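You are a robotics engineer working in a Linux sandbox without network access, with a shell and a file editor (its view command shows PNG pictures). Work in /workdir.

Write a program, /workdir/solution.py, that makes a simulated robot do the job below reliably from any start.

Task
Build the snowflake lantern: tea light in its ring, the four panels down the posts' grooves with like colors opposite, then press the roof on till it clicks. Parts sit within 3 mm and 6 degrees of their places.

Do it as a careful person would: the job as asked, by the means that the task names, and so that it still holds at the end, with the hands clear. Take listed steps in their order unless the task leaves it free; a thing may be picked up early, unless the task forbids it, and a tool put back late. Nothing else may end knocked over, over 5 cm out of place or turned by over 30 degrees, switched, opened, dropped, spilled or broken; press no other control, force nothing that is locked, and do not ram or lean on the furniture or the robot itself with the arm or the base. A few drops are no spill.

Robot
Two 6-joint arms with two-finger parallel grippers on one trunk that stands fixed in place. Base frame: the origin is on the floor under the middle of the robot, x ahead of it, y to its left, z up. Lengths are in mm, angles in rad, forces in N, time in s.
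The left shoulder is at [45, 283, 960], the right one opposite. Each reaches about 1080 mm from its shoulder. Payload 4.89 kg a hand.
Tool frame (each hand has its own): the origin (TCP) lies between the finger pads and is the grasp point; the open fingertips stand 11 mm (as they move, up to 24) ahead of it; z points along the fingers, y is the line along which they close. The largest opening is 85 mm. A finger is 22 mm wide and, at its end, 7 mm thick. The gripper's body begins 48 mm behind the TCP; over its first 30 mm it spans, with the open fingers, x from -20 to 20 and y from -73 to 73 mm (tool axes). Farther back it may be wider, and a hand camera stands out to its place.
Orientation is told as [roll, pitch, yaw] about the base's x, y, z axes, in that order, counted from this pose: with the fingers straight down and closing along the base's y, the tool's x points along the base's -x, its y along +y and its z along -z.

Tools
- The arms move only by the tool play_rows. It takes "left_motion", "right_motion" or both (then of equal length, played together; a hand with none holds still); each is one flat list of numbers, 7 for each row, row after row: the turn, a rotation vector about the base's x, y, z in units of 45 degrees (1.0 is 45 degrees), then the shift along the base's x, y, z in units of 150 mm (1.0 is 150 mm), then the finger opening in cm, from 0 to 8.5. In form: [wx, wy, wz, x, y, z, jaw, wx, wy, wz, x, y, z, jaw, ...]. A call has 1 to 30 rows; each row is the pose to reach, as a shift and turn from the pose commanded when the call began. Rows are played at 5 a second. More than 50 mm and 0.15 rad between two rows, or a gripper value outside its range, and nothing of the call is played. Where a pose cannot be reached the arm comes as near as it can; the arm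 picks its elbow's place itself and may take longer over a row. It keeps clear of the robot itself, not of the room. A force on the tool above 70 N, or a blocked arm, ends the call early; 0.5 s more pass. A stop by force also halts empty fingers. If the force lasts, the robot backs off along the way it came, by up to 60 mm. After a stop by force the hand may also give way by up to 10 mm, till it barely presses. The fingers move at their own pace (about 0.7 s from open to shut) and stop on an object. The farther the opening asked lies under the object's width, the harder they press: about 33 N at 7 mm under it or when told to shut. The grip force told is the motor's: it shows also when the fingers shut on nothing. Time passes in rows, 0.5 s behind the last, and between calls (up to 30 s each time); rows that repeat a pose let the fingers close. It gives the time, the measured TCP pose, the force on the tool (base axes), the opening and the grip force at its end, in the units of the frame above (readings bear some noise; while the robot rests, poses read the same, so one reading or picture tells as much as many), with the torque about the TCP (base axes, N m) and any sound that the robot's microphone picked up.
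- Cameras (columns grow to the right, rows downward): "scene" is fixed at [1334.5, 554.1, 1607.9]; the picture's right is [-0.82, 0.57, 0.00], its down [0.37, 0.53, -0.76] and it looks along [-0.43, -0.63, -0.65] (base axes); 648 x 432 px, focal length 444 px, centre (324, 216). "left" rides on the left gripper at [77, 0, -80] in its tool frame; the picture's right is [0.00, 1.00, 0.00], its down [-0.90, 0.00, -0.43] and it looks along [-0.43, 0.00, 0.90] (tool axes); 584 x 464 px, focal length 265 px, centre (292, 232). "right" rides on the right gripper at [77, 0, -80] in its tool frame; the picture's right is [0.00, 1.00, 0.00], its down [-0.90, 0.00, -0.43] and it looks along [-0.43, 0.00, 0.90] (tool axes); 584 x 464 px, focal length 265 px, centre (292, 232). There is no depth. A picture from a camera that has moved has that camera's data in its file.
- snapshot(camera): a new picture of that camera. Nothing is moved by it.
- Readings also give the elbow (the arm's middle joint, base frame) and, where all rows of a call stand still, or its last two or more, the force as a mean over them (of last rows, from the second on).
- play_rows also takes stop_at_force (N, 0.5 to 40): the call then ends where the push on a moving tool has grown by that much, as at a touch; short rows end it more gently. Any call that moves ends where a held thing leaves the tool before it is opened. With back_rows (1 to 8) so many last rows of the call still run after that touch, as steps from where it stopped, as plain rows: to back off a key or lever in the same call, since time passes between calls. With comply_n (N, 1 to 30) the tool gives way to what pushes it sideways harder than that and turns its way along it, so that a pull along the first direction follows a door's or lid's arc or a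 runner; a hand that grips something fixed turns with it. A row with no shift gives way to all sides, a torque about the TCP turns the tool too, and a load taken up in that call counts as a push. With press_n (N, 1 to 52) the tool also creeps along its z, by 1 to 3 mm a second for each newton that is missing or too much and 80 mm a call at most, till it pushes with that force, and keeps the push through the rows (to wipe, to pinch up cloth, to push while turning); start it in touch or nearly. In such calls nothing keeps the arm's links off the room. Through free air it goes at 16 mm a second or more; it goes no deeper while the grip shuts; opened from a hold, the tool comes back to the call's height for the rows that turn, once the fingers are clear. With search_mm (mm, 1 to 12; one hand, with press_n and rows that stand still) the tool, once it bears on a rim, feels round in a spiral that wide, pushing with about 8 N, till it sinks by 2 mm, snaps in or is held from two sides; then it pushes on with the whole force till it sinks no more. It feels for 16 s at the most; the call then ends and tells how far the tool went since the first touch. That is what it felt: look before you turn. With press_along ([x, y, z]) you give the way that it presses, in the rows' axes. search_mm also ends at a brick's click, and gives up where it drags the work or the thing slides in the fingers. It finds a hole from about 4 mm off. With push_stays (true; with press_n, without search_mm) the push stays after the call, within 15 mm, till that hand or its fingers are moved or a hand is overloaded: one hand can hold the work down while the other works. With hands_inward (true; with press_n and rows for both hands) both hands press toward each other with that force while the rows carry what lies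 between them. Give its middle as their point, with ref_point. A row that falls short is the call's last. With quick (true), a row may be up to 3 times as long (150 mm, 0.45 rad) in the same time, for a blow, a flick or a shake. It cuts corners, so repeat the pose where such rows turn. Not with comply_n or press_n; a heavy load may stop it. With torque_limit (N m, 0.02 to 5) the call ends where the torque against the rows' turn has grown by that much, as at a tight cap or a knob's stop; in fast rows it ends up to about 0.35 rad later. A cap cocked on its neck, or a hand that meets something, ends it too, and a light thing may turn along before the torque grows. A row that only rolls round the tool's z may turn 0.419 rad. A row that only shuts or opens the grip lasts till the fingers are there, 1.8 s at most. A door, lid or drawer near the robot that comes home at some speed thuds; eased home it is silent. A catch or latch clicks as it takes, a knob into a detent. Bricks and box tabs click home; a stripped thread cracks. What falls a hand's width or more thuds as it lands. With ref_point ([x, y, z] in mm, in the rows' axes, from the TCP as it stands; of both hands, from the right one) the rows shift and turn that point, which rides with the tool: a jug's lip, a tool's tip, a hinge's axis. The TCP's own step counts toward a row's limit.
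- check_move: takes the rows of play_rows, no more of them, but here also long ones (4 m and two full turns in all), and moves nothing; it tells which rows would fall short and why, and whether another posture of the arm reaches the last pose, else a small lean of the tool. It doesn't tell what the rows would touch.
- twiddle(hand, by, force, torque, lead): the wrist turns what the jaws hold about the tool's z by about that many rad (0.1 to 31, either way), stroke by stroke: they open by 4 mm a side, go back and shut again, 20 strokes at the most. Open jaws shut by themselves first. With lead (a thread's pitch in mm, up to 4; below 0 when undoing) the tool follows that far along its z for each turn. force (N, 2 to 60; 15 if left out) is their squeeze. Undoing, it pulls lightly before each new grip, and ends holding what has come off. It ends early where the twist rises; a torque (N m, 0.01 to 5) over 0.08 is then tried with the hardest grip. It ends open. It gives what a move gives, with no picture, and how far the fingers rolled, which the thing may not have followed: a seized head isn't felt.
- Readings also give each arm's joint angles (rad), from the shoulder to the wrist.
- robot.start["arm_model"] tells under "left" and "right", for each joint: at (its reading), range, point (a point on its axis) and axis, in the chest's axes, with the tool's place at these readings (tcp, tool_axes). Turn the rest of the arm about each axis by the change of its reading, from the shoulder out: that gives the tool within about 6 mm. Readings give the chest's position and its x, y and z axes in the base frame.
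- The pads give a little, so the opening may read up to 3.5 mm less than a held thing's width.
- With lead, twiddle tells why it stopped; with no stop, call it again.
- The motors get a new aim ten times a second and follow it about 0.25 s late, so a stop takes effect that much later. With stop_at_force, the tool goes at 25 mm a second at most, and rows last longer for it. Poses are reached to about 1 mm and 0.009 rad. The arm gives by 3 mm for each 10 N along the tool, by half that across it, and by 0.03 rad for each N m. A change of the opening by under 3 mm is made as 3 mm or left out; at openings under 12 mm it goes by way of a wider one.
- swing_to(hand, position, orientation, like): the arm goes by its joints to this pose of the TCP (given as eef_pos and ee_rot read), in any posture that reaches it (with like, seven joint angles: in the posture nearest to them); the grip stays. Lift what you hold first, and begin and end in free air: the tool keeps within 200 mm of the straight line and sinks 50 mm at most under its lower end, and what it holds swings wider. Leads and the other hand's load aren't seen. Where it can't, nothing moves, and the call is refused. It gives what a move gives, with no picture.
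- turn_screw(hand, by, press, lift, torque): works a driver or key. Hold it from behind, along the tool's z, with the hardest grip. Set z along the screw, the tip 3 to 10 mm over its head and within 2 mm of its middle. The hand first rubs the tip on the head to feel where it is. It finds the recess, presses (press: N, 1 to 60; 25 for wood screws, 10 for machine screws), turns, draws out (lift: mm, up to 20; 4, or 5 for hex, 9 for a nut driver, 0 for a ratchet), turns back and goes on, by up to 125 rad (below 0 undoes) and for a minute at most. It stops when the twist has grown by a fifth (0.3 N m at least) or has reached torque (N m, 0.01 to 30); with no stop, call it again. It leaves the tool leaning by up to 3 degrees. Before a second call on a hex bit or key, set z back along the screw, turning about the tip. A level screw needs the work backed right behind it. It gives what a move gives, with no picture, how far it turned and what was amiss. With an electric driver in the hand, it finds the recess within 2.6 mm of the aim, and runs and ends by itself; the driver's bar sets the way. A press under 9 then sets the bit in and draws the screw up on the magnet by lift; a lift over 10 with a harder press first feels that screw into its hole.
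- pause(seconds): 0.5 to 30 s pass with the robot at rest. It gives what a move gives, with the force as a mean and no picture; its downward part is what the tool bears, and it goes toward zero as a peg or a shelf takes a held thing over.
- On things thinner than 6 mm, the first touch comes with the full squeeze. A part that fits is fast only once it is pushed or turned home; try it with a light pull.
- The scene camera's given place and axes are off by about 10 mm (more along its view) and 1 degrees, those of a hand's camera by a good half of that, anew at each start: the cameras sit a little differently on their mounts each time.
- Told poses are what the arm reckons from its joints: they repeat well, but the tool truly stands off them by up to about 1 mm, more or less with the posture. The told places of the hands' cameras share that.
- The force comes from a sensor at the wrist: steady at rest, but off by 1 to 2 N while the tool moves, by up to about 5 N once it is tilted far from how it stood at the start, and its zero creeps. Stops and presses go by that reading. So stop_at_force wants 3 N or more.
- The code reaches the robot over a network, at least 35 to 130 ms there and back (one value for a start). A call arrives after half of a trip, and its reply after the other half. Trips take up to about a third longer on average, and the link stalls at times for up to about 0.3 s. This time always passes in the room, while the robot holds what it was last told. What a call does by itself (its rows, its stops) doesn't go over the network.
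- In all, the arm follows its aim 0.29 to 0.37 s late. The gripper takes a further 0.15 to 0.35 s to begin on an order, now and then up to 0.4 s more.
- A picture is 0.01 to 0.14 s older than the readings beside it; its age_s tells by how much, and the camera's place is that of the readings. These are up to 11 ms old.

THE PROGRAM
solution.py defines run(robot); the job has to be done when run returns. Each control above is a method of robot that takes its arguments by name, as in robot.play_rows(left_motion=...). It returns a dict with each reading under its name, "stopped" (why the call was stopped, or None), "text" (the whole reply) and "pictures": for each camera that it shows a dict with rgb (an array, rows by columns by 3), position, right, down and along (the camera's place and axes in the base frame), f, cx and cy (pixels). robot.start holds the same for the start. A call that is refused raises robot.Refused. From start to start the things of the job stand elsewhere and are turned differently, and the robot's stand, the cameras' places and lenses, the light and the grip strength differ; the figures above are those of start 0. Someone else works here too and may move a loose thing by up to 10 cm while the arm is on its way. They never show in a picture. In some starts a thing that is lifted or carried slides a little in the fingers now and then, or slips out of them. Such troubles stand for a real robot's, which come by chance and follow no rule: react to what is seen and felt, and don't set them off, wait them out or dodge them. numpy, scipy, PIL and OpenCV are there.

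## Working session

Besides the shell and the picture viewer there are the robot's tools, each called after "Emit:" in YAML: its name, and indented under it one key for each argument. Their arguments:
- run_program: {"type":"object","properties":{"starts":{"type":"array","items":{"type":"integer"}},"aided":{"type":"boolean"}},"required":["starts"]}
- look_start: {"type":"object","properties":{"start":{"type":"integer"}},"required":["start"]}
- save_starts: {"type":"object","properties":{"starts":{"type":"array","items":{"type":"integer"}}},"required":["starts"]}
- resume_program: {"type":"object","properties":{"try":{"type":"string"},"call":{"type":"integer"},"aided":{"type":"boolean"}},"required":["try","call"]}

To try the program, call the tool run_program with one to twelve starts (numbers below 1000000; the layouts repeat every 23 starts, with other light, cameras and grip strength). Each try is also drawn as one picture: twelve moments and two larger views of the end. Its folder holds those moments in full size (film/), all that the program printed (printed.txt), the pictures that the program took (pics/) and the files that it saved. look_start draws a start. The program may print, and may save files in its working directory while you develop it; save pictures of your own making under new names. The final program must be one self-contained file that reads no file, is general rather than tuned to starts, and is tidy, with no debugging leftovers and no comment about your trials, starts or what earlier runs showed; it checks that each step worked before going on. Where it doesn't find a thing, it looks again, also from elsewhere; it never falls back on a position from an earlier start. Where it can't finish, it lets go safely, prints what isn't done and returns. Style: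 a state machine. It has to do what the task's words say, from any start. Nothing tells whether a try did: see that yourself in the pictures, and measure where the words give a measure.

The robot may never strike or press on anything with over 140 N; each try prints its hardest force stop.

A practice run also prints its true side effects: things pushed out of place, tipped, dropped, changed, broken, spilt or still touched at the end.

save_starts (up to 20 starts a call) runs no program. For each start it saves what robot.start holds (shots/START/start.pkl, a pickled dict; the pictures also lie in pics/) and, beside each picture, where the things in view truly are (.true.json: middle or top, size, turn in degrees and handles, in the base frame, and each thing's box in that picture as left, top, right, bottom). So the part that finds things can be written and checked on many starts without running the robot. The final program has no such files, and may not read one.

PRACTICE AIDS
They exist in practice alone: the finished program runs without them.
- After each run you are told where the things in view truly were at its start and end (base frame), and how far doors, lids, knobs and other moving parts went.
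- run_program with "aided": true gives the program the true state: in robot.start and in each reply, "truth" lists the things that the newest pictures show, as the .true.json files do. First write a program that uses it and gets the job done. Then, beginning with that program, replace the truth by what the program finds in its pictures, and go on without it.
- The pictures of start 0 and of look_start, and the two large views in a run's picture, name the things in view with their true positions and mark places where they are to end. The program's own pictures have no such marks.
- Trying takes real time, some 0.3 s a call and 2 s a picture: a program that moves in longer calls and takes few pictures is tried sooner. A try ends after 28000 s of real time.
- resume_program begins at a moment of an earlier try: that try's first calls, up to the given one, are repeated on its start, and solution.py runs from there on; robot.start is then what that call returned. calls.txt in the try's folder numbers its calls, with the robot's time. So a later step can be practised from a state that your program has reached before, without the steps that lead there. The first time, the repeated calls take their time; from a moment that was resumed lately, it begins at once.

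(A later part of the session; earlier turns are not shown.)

```bash
cd /workdir; cat src/f_plan.py
```

```text
# ---------------------------------------------------------------- planning

Plan = namedtuple("Plan", "cost arm grip seat final")
HEADROOM, HOVER = 20.0, 4.0


def raised(pose, height):
    return shift(height * Z) @ pose


def eased(arm, pose):
    """The pose, with the fingers leaned outward as far as the arm needs to reach it."""
    outward = np.cross(-Z, unit((pose[:3, 3] - arm.reach.foot) * [1, 1, 0]))
    for _ in range(25):
        if arm.reach.spare(pose) > 15:
            break
        pose = placed(rotation(2 * outward) @ pose, pose[:3, 3])
    return pose


class Planner:
    """Chooses grips, ways and viewpoints that are in reach and keep clear of the scene."""

    def __init__(self, arms, scene):
        self.arms, self.scene = arms, scene

    def aloft(self, arm, pose, load=None):
        """The pose raised till the hand and its load pass over everything on the board."""
        points = hand_shape(24).corners
        if load is not None:
            points = np.vstack([points, carry(load.pose, load.shape.corners)])
        for _ in range(3):
            lowest = carry(pose, points)[:, 2].min()
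            pose = eased(arm, raised(pose, max(0, self.scene.board.pose[2, 3] + POST_TOP + HEADROOM - lowest)))
        return pose

    def route(self, arm, start, goal, load=None):
        """Waypoints up from the start, across, and down to the goal."""
        a, b = self.aloft(arm, start, load), self.aloft(arm, goal, load)
        across = [self.aloft(arm, between(a, b, k / 4), load) for k in (1, 2, 3) if gap(a, b)[0] > 60]
        return [a, *across, b, goal]

    def straight(self, pose):
        """How far a part at this pose moves straight up or down: out of a rack, or out of the lantern."""
        x, y, z = carry(inv(self.scene.base.pose), pose[:3, 3])
        return POST_TOP + HOVER - z if max(abs(x), abs(y)) < 50 and z < POST_TOP else RACK_TOP + 8

    def reach_cost(self, arm, pose, grip):
        tool = pose @ grip
        spare = min(arm.reach.spare(tool), arm.reach.spare(raised(tool, self.straight(pose))))
        if spare < 4 or angle(tool[:3, 2], -Z) > 50:
            return np.inf
        return max(0, 32 - spare) ** 2 / 120 + (heading(-tool[:3, 0]) / 90) ** 4 / 4

    def room_cost(self, arm, part, pose, grip):
        """What it costs that hand and part come near other things on their way down to this pose."""
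        others = [body for body in self.scene if body is not part]
        tool, load = pose @ grip, Body(part.shape, inv(grip))
        top = raised(tool, self.straight(pose))
        slanted = way(top, self.aloft(arm, top, load), 25)
        least = min(clearance(part.shape, at @ load.pose, others, 10) for at in slanted)
        for at in [tool, *way(tool, top, 25), *slanted]:
            if least > 1:
                least = min(least, clearance(hand_shape(part.opening), at, others, 10))
        return (10 - least) ** 2 / 16 if least > 1 else np.inf

    def plan(self, part, final=True):
        """The best arm, grip and seat for the part, or with final false, a place to put it down."""
        options, frame = [], (self.scene.base if final else self.scene.board).pose
        for arm, grip in itertools.product(self.arms, part.grips()):
            cost = grip.cost + self.reach_cost(arm, part.pose, grip.pose)
            for seat in (part.seats if final else part.rests)(grip.pose) if cost < np.inf else ():
                total = cost + self.reach_cost(arm, frame @ seat, grip.pose)
                options += [Plan(total, arm, grip.pose, seat, final)] * bool(total < np.inf)
        best, at_start = Plan(np.inf, None, None, None, final), {}
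        for option in sorted(options, key=lambda option: option.cost):
            if option.cost >= best.cost:
                break
            key = option.arm, id(option.grip)
            if key not in at_start:
                at_start[key] = self.room_cost(option.arm, part, part.pose, option.grip)
            cost = option.cost + at_start[key]
            if cost < best.cost:
                cost += self.room_cost(option.arm, part, frame @ option.seat, option.grip)
            if cost < best.cost:
                best = option._replace(cost=cost)
        return best

    def share_grooves(self):
        """Gives each loose panel a free groove, with like colours opposite and easy reach."""
        loose = [panel for panel in self.scene.panels if panel.seat is None]
        taken = {panel.groove: panel for panel in self.scene.panels if panel.seat is not None}
        free = [groove for groove in range(4) if groove not in taken]
        costs = {}
        for panel, groove in itertools.product(loose, free):
            panel.groove = groove
            costs[panel, groove] = min(100, self.plan(panel).cost) if panel.pose is not None else 0

        def cost(order):
            sides = {**taken, **dict(zip(order, loose))}
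            unlike = sum(sides[groove].colour != sides[groove + 2].colour for groove in (0, 1))
            return 1000 * unlike + sum(costs[panel, groove] for groove, panel in zip(order, loose))

        for groove, panel in zip(min(itertools.permutations(free), key=cost), loose):
            panel.groove = groove

    def viewpoints(self, arm, target, leans, distances):
        """Tool poses in reach from which the arm's camera sees the target, on the arm's own side."""
        poses = [looking_at(target, *how) for how in itertools.product(span(90, 15), leans, distances)]
        return [pose for pose in poses if arm.reach.spare(pose) > 15 and (pose[1, 3] - target[1]) * arm.side > -40]

    def roomy(self, pose, bodies):
        return clearance(hand_shape(85), pose, bodies, 30) >= 30

    def lookout(self, helper, plan, part):
        """A pose from which the helper sees the part enter its seat, out of the working arm's way."""
        seat = self.scene.base.pose @ plan.seat
        entering = raised(seat, part.mouth - plan.seat[2, 3])
        tools = [eased(plan.arm, raised(seat @ plan.grip, rise))
                 for rise in np.linspace(0, POST_TOP + HEADROOM - plan.seat[2, 3], 3)]
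        others = [body for body in self.scene if body is not part]
        target, points = entering[:3, 3], carry(entering, part.shape.edges[:, :3])

        def merit(pose):
            eye = carry(pose, CAMERA)
            hidden = np.any([body.hides(points, eye, 0) for body in others], axis=0)
            return (1 - hidden.mean()) * abs(unit(target - eye) @ tools[0][:3, 1]) - norm(target - eye) / 1500

        def apart(poses, working):
            return min(cdist(helper.reach.links(pose), plan.arm.reach.links(tool)).min()
                       for pose in poses for tool in working) > 150

        hands = [Body(hand_shape(part.opening), tool) for tool in tools]
        for pose in sorted(self.viewpoints(helper, target, (20, 35, 50, 60), (200, 250, 300)), key=merit)[::-1]:
            if apart([pose], tools) and self.roomy(pose, others + hands) and \
                    apart(self.route(helper, helper.home, pose), tools[-1:]):
                return pose
        return None
```

```bash
cd /workdir; cat src/g_job.py; cat dev/rec.py dev/build.sh
```

```text
# ---------------------------------------------------------------- the job

SURVEY_PLACES = [(680, 60, 1130), (680, 220, 1130), (600, -100, 1180), (760, 120, 1180)]
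SEARCH_PLACES = [(0, 0, 5), (0, -220, 5), (0, 200, 5), (-60, -60, 30), (100, -100, 10), (100, 140, 10)]
TRIES_PER_PART = 8
NUDGES = [(0, 0), (0, 0), (0, 0.8), (0, -0.8), (0.8, 0), (-0.8, 0), (0, 0)]


class Job:
    """The state machine. Each state is a method that returns the next one."""

    def __init__(self, robot):
        self.rig, self.scene = Rig(robot), Scene()
        self.arms, self.base = self.rig.arms, self.scene.base
        self.planner = Planner(self.arms, self.scene)
        self.sightings = []
        self.part = self.plan = None
        self.hold = None  # the part's pose in the tool's frame, while it is held
        self.origin = None  # where it was taken from
        self.tries, self.misses = Counter(), 0

    def run(self):
        state = self.survey
        while state:
            try:
                state = state()
            except self.rig.robot.Refused as refusal:
                print("A move was refused:", refusal)
                state = None if state == self.give_up else self.give_up

    # ------------------------------------------------------------ what the states share

    @property
    def arm(self):
        return self.plan.arm

    @property
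    def helper(self):
        return self.rig.other(self.plan.arm)

    @property
    def holding(self):
        return self.part.width - min(6, 0.5 * self.part.width) < self.arm.opening < self.part.width + 3

    @property
    def seat(self):
        return (self.base if self.plan.final else self.scene.board).pose @ self.plan.seat

    @property
    def height(self):
        """How high the held part's foot is over the board."""
        return (self.arm.pose @ self.hold)[2, 3] - self.base.pose[2, 3]

    def travel(self, arm, goal, load=None):
        """Moves a hand over everything to the goal, and tells whether it arrived."""
        return not arm.move(*self.planner.route(arm, arm.pose, goal, load))

    def go_home(self, *arms):
        for arm in arms:
            if gap(arm.pose, arm.home)[0] > 20:
                self.travel(arm, arm.home)

    def look_from(self, arm, pose):
        arm.jaw = 85.0
        self.travel(arm, pose)
        return arm.look()

    def withdraw(self):
        """Opens the working hand and takes it straight up."""
        self.arm.set_jaw(self.part.opening)
        top = raised(self.arm.pose, max(45, self.planner.straight(self.arm.pose @ self.hold)))
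        self.arm.move(eased(self.arm, top), self.planner.aloft(self.arm, top))
        self.hold = None

    def measure(self):
        """Finds with both cameras how the part sits in the hand, as seen from the lantern."""
        part, tool, scene = self.part, self.arm.pose, self.scene
        hold = part.settled(self.hold, self.plan.grip)
        part.pose = tool @ hold
        views = [self.arm.look(), self.helper.look()]
        camera = views[0].pose
        if not scene.follow_base(views):
            return False
        pads = views[0].pose @ inv(camera) @ tool
        part.pose = pads @ hold
        for reach, step, turn in ((3, 1, 4), (14, 2, 21)):
            search(part, views, scene, span(reach, step), STILL, span(reach, step), STILL, span(turn, step), STILL,
                   frame=pads @ shift(10 * Z))
            search(part, views, scene, *[STILL] * 5, part.held_spins)
            adjust([self.base, part], views, scene, {part: part.held_doubts, **{view: doubt(1, 0.2) for view in views}},
                   (3, 2.5, 2, 1.5, 1.5))
            if part.confirmed(views, scene):
                part.pose = part.aligned(tool @ hold)
                self.hold = inv(tool) @ part.pose
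                return True
        return False

    def offset(self, goal):
        """How far aside the corners of the held part's foot are from where they would be at the goal."""
        foot = self.part.shape.corners[self.part.shape.corners[:, 2] == 0]
        return np.abs(carry(inv(goal) @ self.arm.pose @ self.hold, foot) - foot)[:, :2].max()

    def steer(self, goal):
        """Brings the held part to a pose, as closely as the arm can."""
        for attempt in range(12):
            if self.arm.move(goal @ inv(self.hold), step=12) or not self.holding:
                return False
            if self.offset(goal) < 0.3 + 0.03 * attempt:
                break
        return self.offset(goal) < 2

    def lower(self, height, step, force):
        """Lowers the held part to that height, and tells whether something stopped it before."""
        return self.height > height and bool(self.arm.slide((height - self.height) * Z, step, stop_at_force=force))

    def note_seat(self, part):
        """Notes the seat in which the part lies, if it lies in one."""
        seats = [(None, seat) for seat in part.seats(np.eye(4))] if part not in self.scene.panels else \
            [(k, groove @ turn) for k, groove in enumerate(GROOVES) for turn in QUARTERS[::2]]
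        for groove, seat in seats:
            distance, turn = part.error(self.base.pose @ seat)
            if distance < 3 and turn < 5:
                part.seat, part.groove = seat, groove

    # ------------------------------------------------------------ states

    def survey(self):
        """Finds the lantern on its board."""
        for (x, y, z), arm in itertools.product(SURVEY_PLACES, self.arms):
            arm.move(tool_pose([x, y * arm.side, z], 0, 15))
            view = arm.look()
            guess = spot_lantern(view)
            seen = guess is not None and Sighting(arm, view, guess, True)
            if seen and seen.good:
                self.sightings = [seen]
                self.base.pose = self.scene.board.pose = calibrate(self.arms, self.sightings, guess)
                return self.calibrate
            arm.move(arm.home)
        print("The lantern's base was not found.")
        return self.give_up

    def calibrate(self):
        """Looks at the base from many sides, to learn how the cameras are mounted."""
        for arm in self.arms:
            self.go_home(self.rig.other(arm))
            target, bodies = carry(self.base.pose, 45 * Z), [self.base, *fixtures(self.base.pose)]
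            poses = [pose for pose in self.planner.viewpoints(arm, target, range(0, 51, 10), [240])
                     if self.planner.roomy(pose, bodies)]
            mine = [seen for seen in self.sightings if seen.arm is arm]
            tried = [seen.view.tool for seen in mine]
            while len(mine) < 4:
                if len(tried) == 8:
                    print("The", arm.name, "camera could not be calibrated.")
                    return self.give_up
                tried.append(max(poses, key=lambda pose: min(gap(pose, other)[1] for other in tried)) if tried
                             else eased(arm, tool_pose(target + [-140, 100 * arm.side, 275], 0, 15)))
                seen = Sighting(arm, self.look_from(arm, tried[-1]), self.base.pose, len(mine) < 2)
                if seen.good:
                    mine.append(seen)
                    self.sightings.append(seen)
                    self.base.pose = self.scene.board.pose = calibrate(self.arms, self.sightings, self.base.pose)
        return self.take_stock

    def take_stock(self):
        """Finds the parts in the pictures taken so far."""
        scene, views = self.scene, [seen.view for seen in self.sightings]
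        for panel, rack in zip(scene.panels, IN_RACKS):
            panel.pose = scene.board.pose @ rack
        for panel in scene.panels:
            if not (panel.refit(views, scene, 4) and panel.learn_colour(views, scene)):
                panel.pose = None
        for part in (scene.roof, scene.light):
            part.spot(views, scene)
        return self.choose

    def choose(self):
        """Takes up the next part: the light, then the panels from the far side on, then the roof."""
        self.go_home(*self.arms)
        waiting = [part for part in self.scene.parts if part.seat is None]
        if not waiting:
            return self.finish
        self.part = waiting[0]
        if self.part in self.scene.panels:
            self.planner.share_grooves()
            self.part = max((panel for panel in self.scene.panels if panel.seat is None),
                            key=lambda panel: (panel.pose is None, (self.base.pose @ GROOVES[panel.groove])[0, 3]))
        self.tries[self.part] += 1
        if self.tries[self.part] > TRIES_PER_PART:
            return self.give_up
        return self.find if self.part.pose is None else self.approach

    def find(self):
        """Looks for the part from one place after another."""
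        views = []
        for x, y, lean in SEARCH_PLACES:
            target = carry(self.scene.board.pose, [x, y, 0])
            arm = min(self.arms, key=lambda arm: norm(arm.reach.foot - target))
            self.go_home(self.rig.other(arm))
            views.insert(0, self.look_from(arm, eased(arm, looking_at(target, 0, lean, 330))))
            if self.part.spot(views, self.scene):
                self.note_seat(self.part)
                return self.choose
        print("The", self.part.name, "was not found.")
        return self.give_up

    def approach(self):
        """Brings a hand over the part, and checks there that the part is where it was seen."""
        part = self.part
        self.plan = self.planner.plan(part)
        if self.plan.arm is None:
            self.plan = self.planner.plan(part, final=False)
        if self.plan.arm is None:
            print("No hand can take the", part.name, "where it lies.")
            return self.give_up
        self.arm.jaw = part.opening
        self.travel(self.arm, eased(self.arm, raised(part.pose @ self.plan.grip, 55)))
        before, views = part.pose, [self.arm.look()]
        if not part.refit(views, self.scene, 1):
            part.spot(views, self.scene)
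            return self.choose
        part.pose = part.aligned(before)
        return self.grasp

    def grasp(self):
        part, arm = self.part, self.arm
        goal = part.pose @ self.plan.grip
        self.hold, self.origin, self.misses = inv(self.plan.grip), part.pose, 0
        arm.move(raised(goal, 32), step=15)
        if not arm.move(goal, step=4, stop_at_force=5):
            arm.move(goal)
            self.hold = inv(arm.pose) @ part.pose
            arm.set_jaw(0.0)
            if self.holding:
                return self.transport
        return self.lost

    def transport(self):
        """Lifts the part and takes it over its seat; the other hand comes to look on."""
        arm, load = self.arm, Body(self.part.shape, self.hold)
        arm.slide(self.planner.straight(self.part.pose) * Z, step=6)
        if self.holding:
            self.travel(arm, self.planner.aloft(arm, self.seat @ self.plan.grip, load), load)
        if not self.holding:
            return self.lost
        if not self.plan.final:
            return self.put_down
        lookout = self.planner.lookout(self.helper, self.plan, self.part)
        if lookout is not None:
            self.helper.jaw = 85.0
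            self.travel(self.helper, lookout)
        return self.align

    def put_down(self):
        """Sets the part down upright, to take it with a better grip."""
        self.arm.move(raised(self.seat, 12) @ inv(self.hold), step=12)
        self.lower(self.plan.seat[2, 3] - 6, 1.0, 4)
        self.part.pose = self.arm.pose @ self.hold
        self.withdraw()
        return self.choose

    def align(self):
        """Measures and corrects till the pictures show the part right over the mouth of its seat."""
        for _ in range(5):
            if not self.holding:
                return self.lost
            if not self.measure():
                break
            goal = self.seat @ shift(*NUDGES[self.misses], self.part.mouth + HOVER - self.plan.seat[2, 3])
            if self.offset(goal) < 0.7 and abs(self.height - self.part.mouth - HOVER) < 2:
                return self.insert
            if self.height > POST_TOP + HOVER + 2:
                self.arm.move(raised(goal, POST_TOP - self.part.mouth) @ inv(self.hold), step=12)
            if not self.steer(goal):
                break
        return self.back_off

    def insert(self):
        """Feels the part into the mouth of its seat, and lowers it till it rests."""
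        part, seat = self.part, self.plan.seat[2, 3]
        touched = self.lower(max(part.mouth - 7, seat - 3), 0.8, 4)
        if not touched and self.height > seat + 6:
            touched = self.lower(seat + 5, 4, 10)
        if not touched:
            self.lower(seat - 5, 0.8, 4)
        if not self.holding:
            return self.lost
        if self.height > seat + 4.5:
            return self.back_off
        return self.press if part is self.scene.roof else self.release

    def back_off(self):
        """Takes the part out again for another try."""
        self.misses += 1
        if self.misses == len(NUDGES):
            return self.give_up
        self.arm.slide(max(0, self.part.mouth + HOVER + 2 - self.height) * Z, step=5)
        return self.align

    def press(self):
        """Presses the roof down till it clicks."""
        for force in (28, 38, 48):
            self.arm.play([self.arm.aim] * 12, press_n=force, press_along=[0, 0, -1])
            if self.rig.clicked:
                return self.release
        return self.back_off

    def release(self):
        """Lets go, and checks with both cameras that the part has stayed in its seat."""
        part = self.part
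        self.withdraw()
        part.pose = self.seat
        views = [arm.look() for arm in self.arms]
        self.scene.follow_base(views)
        if part.refit(views, self.scene, 1) or part.spot(views, self.scene):
            self.note_seat(part)
        self.go_home(self.helper)
        return self.choose

    def lost(self):
        """The hand is empty where it should hold the part."""
        self.withdraw()
        self.part.pose = None
        self.go_home(self.helper)
        return self.choose

    def finish(self):
        print("The lantern is built.")

    def give_up(self):
        """Puts back what is held, takes the hands away and tells what is left."""
        if self.hold is not None:
            self.arm.slide(max(0, POST_TOP + HOVER - self.height) * Z, step=6)
            self.go_home(self.helper)
            if self.holding and self.travel(self.arm, raised(self.origin, 25) @ inv(self.hold),
                                            Body(self.part.shape, self.hold)):
                self.lower(self.origin[2, 3] - self.base.pose[2, 3] - 3, 1.0, 4)
            self.withdraw()
        if self.base.pose is not None:
            self.go_home(*self.arms)
        print("Not built in:", ", ".join(part.name for part in self.scene.parts if part.seat is None))


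def run(robot):
    Job(robot).run()


# ---- development recorder
import pickle as _pk, time as _time
np.set_printoptions(precision=1,suppress=True,linewidth=200)
_T=open('trace.txt','w')
def _p(*a): print(*a,file=_T,flush=True)
class _Rec:
    def __init__(s, robot):
        s._r=robot; s.start=robot.start; s.Refused=robot.Refused; s.log=[('start',{},robot.start)]; s.t=0; s.truth=robot.start.get('truth')
    def __getattr__(s,n):
        f=getattr(s._r,n)
        def call(**kw):
            try: r=f(**kw)
            except s.Refused as e:
                s.log.append((n,kw,('refused',str(e)))); _p('  REFUSED',n,e); raise
            s.t=r.get('t') or s.t
            q=dict(r); q['pictures']={c:{**p,'rgb':cv2.imencode('.png',np.asarray(p['rgb']))[1]} for c,p in (r.get('pictures') or {}).items()}
            s.log.append((n,kw,q))
            if 'out of reach' in r.get('text',''): _p('     [call %d]'%(len(s.log)-1),[v for k,v in r.items() if 'out of reach' in k])
            if r.get('stopped') or r.get('heard'): _p('     [call %d] %s | %s'%(len(s.log)-1,str(r.get('stopped'))[:90],r.get('heard')))
            return r
        return call
_S=[]
def _wrap(name,state):
    f=getattr(Job,name)
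    def g(self,*a,**k):
        rec=self.rig.robot
        if state:
            _S.append(name); _p('%s #%d t=%.0f %s'%(name.upper(),len(rec.log),rec.t,self.part.name if self.part else ''))
        r=f(self,*a,**k)
        rec.marks.append((len(rec.log),name,{'base':self.base.pose,'board':self.scene.board.pose,'parts':[p.pose for p in self.scene.parts],'hold':self.hold,'plan':self.plan and (self.plan.arm and self.plan.arm.name,self.plan.grip,self.plan.seat),'part':self.part and self.scene.parts.index(self.part),'mounts':{a.name:a.mount for a in self.arms},'colours':[p.colour for p in self.scene.panels]}))
        if name=='calibrate': _p('   base',untwist(self.base.pose),[untwist(a.mount) for a in self.arms],len(self.sightings))
        if name in('take_stock','find'): _p('  ',[(getattr(p,'colour',p.name),None if p.pose is None else (p.pose[:3,3].round(),round(angle(Z,p.pose[:3,2])))) for p in self.scene.parts if name!='find' or p is self.part])
        if name=='approach' and self.plan.arm: _p('   plan',self.plan.arm.name,'c%.1f'%self.plan.cost,'lean%.0f'%angle(self.plan.grip[:3,2],-Z),'final' if self.plan.final else 'rest',self.plan.seat[:2,3],None if self.part.pose is None else (self.part.pose[:3,3],round(angle(Z,self.part.pose[:3,2]))))
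        if name=='grasp': _p('   width %.1f force'%self.arm.opening,self.arm.force)
        if name=='measure': _p('   measure',r,'hold-plan',untwist(self.plan.grip@self.hold),'base',untwist(self.base.pose)[[0,1,5]])
        if name=='steer': _p('   steer',r,'#%d off %.2f'%(len(rec.log),self.offset(a[0])),untwist(inv(self.seat)@self.arm.pose@self.hold))
        if name=='lower': _p('   lower %.1f'%a[0],r,'h=%.1f'%self.height,self.arm.force)
        if name=='travel' and not r: _p('   travel fell short',a[0].name,gap(a[0].pose,a[1]))
        if name=='transport': _p('   eye',carry(inv(self.base.pose)@self.helper.pose,CAMERA),'w %.1f'%self.arm.opening)
        if name=='release': _p('   seat',self.part.seat is not None,None if self.part.pose is None else untwist(inv(self.seat)@self.part.pose))
        return r
    setattr(Job,name,g)
for _n in 'survey calibrate take_stock choose find approach grasp transport put_down align insert back_off press release lost finish give_up'.split(): _wrap(_n,True)
for _n in 'measure steer lower travel'.split(): _wrap(_n,False)
for _c in (Part,Panel):
    def _cf(self,views,scene,_f=_c.confirmed):
        r=_f(self,views,scene); _p('      conf',self.name,r,[('%.2f/%d'%v.agreement(self,scene)) for v in views[:4]]); return r
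    _c.confirmed=_cf
_run=run
def run(robot):
    rec=_Rec(robot); rec.marks=[]
    try: _run(rec)
    finally:
        _pk.dump(rec.log,open('log.pkl','wb')); _pk.dump(rec.marks,open('marks.pkl','wb'))
        print('t=%.0f calls=%d'%(rec.t,len(rec.log)),{k:_S.count(k) for k in ('find','approach','back_off','lost','put_down')})
#!/bin/bash
cd /workdir; cat src/*.py dev/rec.py > solution.py; python3 -m py_compile solution.py && wc -l src/*.py | tail -1
```

```bash
cd /workdir; cat dev/lib.py dev/tr.sh dev/stats.py dev/overlay.py dev/t_spot.py; ls; ls runs 2>/dev/null | head
```

```text
import glob,pickle,sys,time,json,os
_src=''.join(open(f).read() for f in sorted(glob.glob('/workdir/src/*.py')))
open('/tmp/_built.py','w').write(_src)
exec(compile(_src,'/tmp/_built.py','exec'))
np.set_printoptions(precision=2,suppress=True,linewidth=170)
def load(d):
    log=pickle.load(open(d+'/log.pkl','rb'))
    for n,kw,r in log:
        if isinstance(r,dict):
            for p in r['pictures'].values():
                if p['rgb'].ndim<3: p['rgb']=cv2.imdecode(p['rgb'],1)
    return log
def pose_of(r,name):
    turn=Rotation.from_euler("xyz",r[name+"_ee_rot"]).as_rotvec(degrees=True)
    return shift(r[name+"_eef_pos"])@rotation(turn)@FINGERS_DOWN
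def views_of(log,mounts=None):
    out=[];last=None
    for i,(n,kw,r) in enumerate(log):
        if not isinstance(r,dict): continue
        if 'left_eef_pos' in r: last=r
        if n=='snapshot':
            c=kw['camera']
            hands=[Body(hand_shape(round(last[a+'_grip_width']),a!=c),pose_of(last,a)) for a in('left','right')]
            v=View(r['pictures'][c],(mounts or {}).get(c,np.eye(4)),hands); v.cam=c; v.i=i; v.reading=last; v.truth=r.get('truth'); v.raw=r['pictures'][c]['rgb']
            out.append(v)
    return out
def draw(v,bodies=(),scene=(),centre=None,half=None,sc=3,text=''):
    im=np.clip(v.rgb,0,255).astype(np.uint8)[...,::-1]
    x0=y0=0
    if centre is not None:
        c=v.project(np.asarray(centre,float)); x0,y0=int(c[0]-half),int(c[1]-half)
        im=cv2.warpAffine(im,np.float32([[1,0,-x0],[0,1,-y0]]),(2*half,2*half))
    im=cv2.resize(im,None,fx=sc,fy=sc,interpolation=cv2.INTER_CUBIC)
    for b in bodies:
        _,px,nr,st=v.features(b,scene)
        if len(px):
            off,s=v.find_edges(px,nr,1.5,st)
            for p,o,k in zip(px,off,s):
                q=((p-[x0,y0]+0.5)*sc-0.5)
                cv2.circle(im,(int(q[0]*16),int(q[1]*16)),14,(255,255,0) if abs(o)<0.8 and k>0 else (255,0,255),-1,cv2.LINE_AA,4)
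    cv2.putText(im,text,(3,14),0,0.45,(0,255,255),1)
    return im
def sheet(ims,cols,out='v/a.png'):
    h=max(i.shape[0] for i in ims); w=max(i.shape[1] for i in ims)
    ims=[cv2.copyMakeBorder(i,0,h-i.shape[0],0,w-i.shape[1],0) for i in ims]
    while len(ims)%cols: ims.append(ims[0]*0)
    cv2.imwrite(out,np.vstack([np.hstack(ims[i:i+cols]) for i in range(0,len(ims),cols)]))
DATA=sorted(glob.glob('/workdir/runs/00[78]_*'),key=lambda d:int(d.split('start')[1]))
def truth(log,name):
    return [t for t in log[0][2]['truth'] if name in t['name']]
def replay(d):
    log=load(d); marks=pickle.load(open(d+'/marks.pkl','rb'))
    mounts=[m for m in marks if m[1]=='calibrate'][0][2]['mounts']
    return log,marks,views_of(log,mounts)
def scene_at(m):
    S=Scene(); S.base.pose=m['base']; S.board.pose=m['board']
    for p,q in zip(S.parts,m['parts']): p.pose=q
    for p,c in zip(S.panels,m['colours']): p.colour=c
    return S
#!/bin/bash
# tr.sh run_start from to
grep -v "stopped in row" /workdir/runs/$1/trace.txt | awk -v a=$2 -v b=$3 '/^[A-Z_]+ #/{split($2,n,"#"); k=n[2]+0} k>=a&&k<=b' | cut -c1-${4:-170}
import sys,re,glob,numpy as np
for d in sorted(glob.glob('runs/%s_*'%sys.argv[1]),key=lambda d:int(d.split('start')[1])):
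    out=[];state='';first=None;b0=None
    for l in open(d+'/trace.txt'):
        m=re.match(r'([A-Z_]+) #(\d+) t=(\d+) ?(.*)',l)
        if m:
            state,k,part=m[1],m[2],m[4][:1]
            if state in('BACK_OFF','LOST','FIND','PUT_DOWN','GIVE_UP'): out.append('%s%s#%s'%(state.lower(),part.upper(),k))
        m=re.match(r'\s+measure (\w+) hold-plan \[(.*?)\] base \[(.*?)\]',l)
        if m:
            h=np.array(m[2].split(),float); b=np.array(m[3].split(),float)
            if b0 is None: b0=b
            if m[1]=='False': out.append('nomeas#'+k)
            elif np.abs(h[:3]).max()>3.5 or np.abs(h[3:]).max()>2.5:
                if first!=k: out.append('%s#%s%s'%(part,k,h.round().astype(int).tolist()))
                first=k
        if 'seat False' in l: out.append('unseated#'+k)
        if 'left the tool' in l: out.append('SLIP')
    print(d[5:],'base moved',None if b0 is None else (b-b0).round(1),' '.join(out)[:330])
import sys; sys.path.insert(0,'dev')
from lib import *
# overlay.py run call... : the two pictures of a measure, with the fitted part
d='runs/'+sys.argv[1]; log,marks,views=replay(d); ims=[]
for k in map(int,sys.argv[2:]):
    m=[m for m in marks if m[1]=='measure' and m[0]>k][0]; S=scene_at(m[2]); part=S.parts[m[2]['part']]
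    for v in [v for v in views if m[0]-2<=v.i<m[0]]:
        ims.append(draw(v,[part,S.base],S,carry(part.pose,part.middle),110,2,'%d %s'%(v.i,v.cam)))
sheet(ims,4)
import sys; sys.path.insert(0,'dev')
from t_cal import *
CAL=pickle.load(open('dev/cal.pkl','rb'))
def setup(d):
    log=load(d); vs=[v for v in views_of(log) if v.cam!='scene']; G,ps,M=CAL[d]
    for v,p in zip(vs,ps): v.pose=p if gap(p,v.told@M[v.cam])[0]<4 else v.told@M[v.cam]
    return log,vs,G,fixtures(G)+[Body(BASE,G)]
if __name__=='__main__':
  ims=[]
  for d in DATA:
    log,vs,G,sc=setup(d)
    msg=d.split('start')[1]
    for sel in (vs,vs[:2]):
      for P,name,h in ((Roof,'roof',28.5),(Light,'tea light',17.5)):
        p=P(); t0=time.time(); ok=p.spot(sel,sc,G); t=truth(log,name)
        if not ok: msg+=' | %s NONE %.1fs'%(name[:1],time.time()-t0); continue
        f=agreement(p,sel,sc)
        e=(carry(p.pose,[0,0,h])-t[0]['centre']).round() if t else None
        msg+=' | %s %s tilt %.0f/%s %.2f %.1fs'%(name[:1],e,angle(Z,p.pose[:3,2]),t[0]['tilt'] if t else '?',f.support,time.time()-t0)
    print(msg)
__pycache__
dev
pics
runs
shots
solution.py
src
start0
v
002_start1
004_start17
005_start17
006_start17
007_start0
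007_start1
007_start10
007_start11
007_start2
007_start3
```

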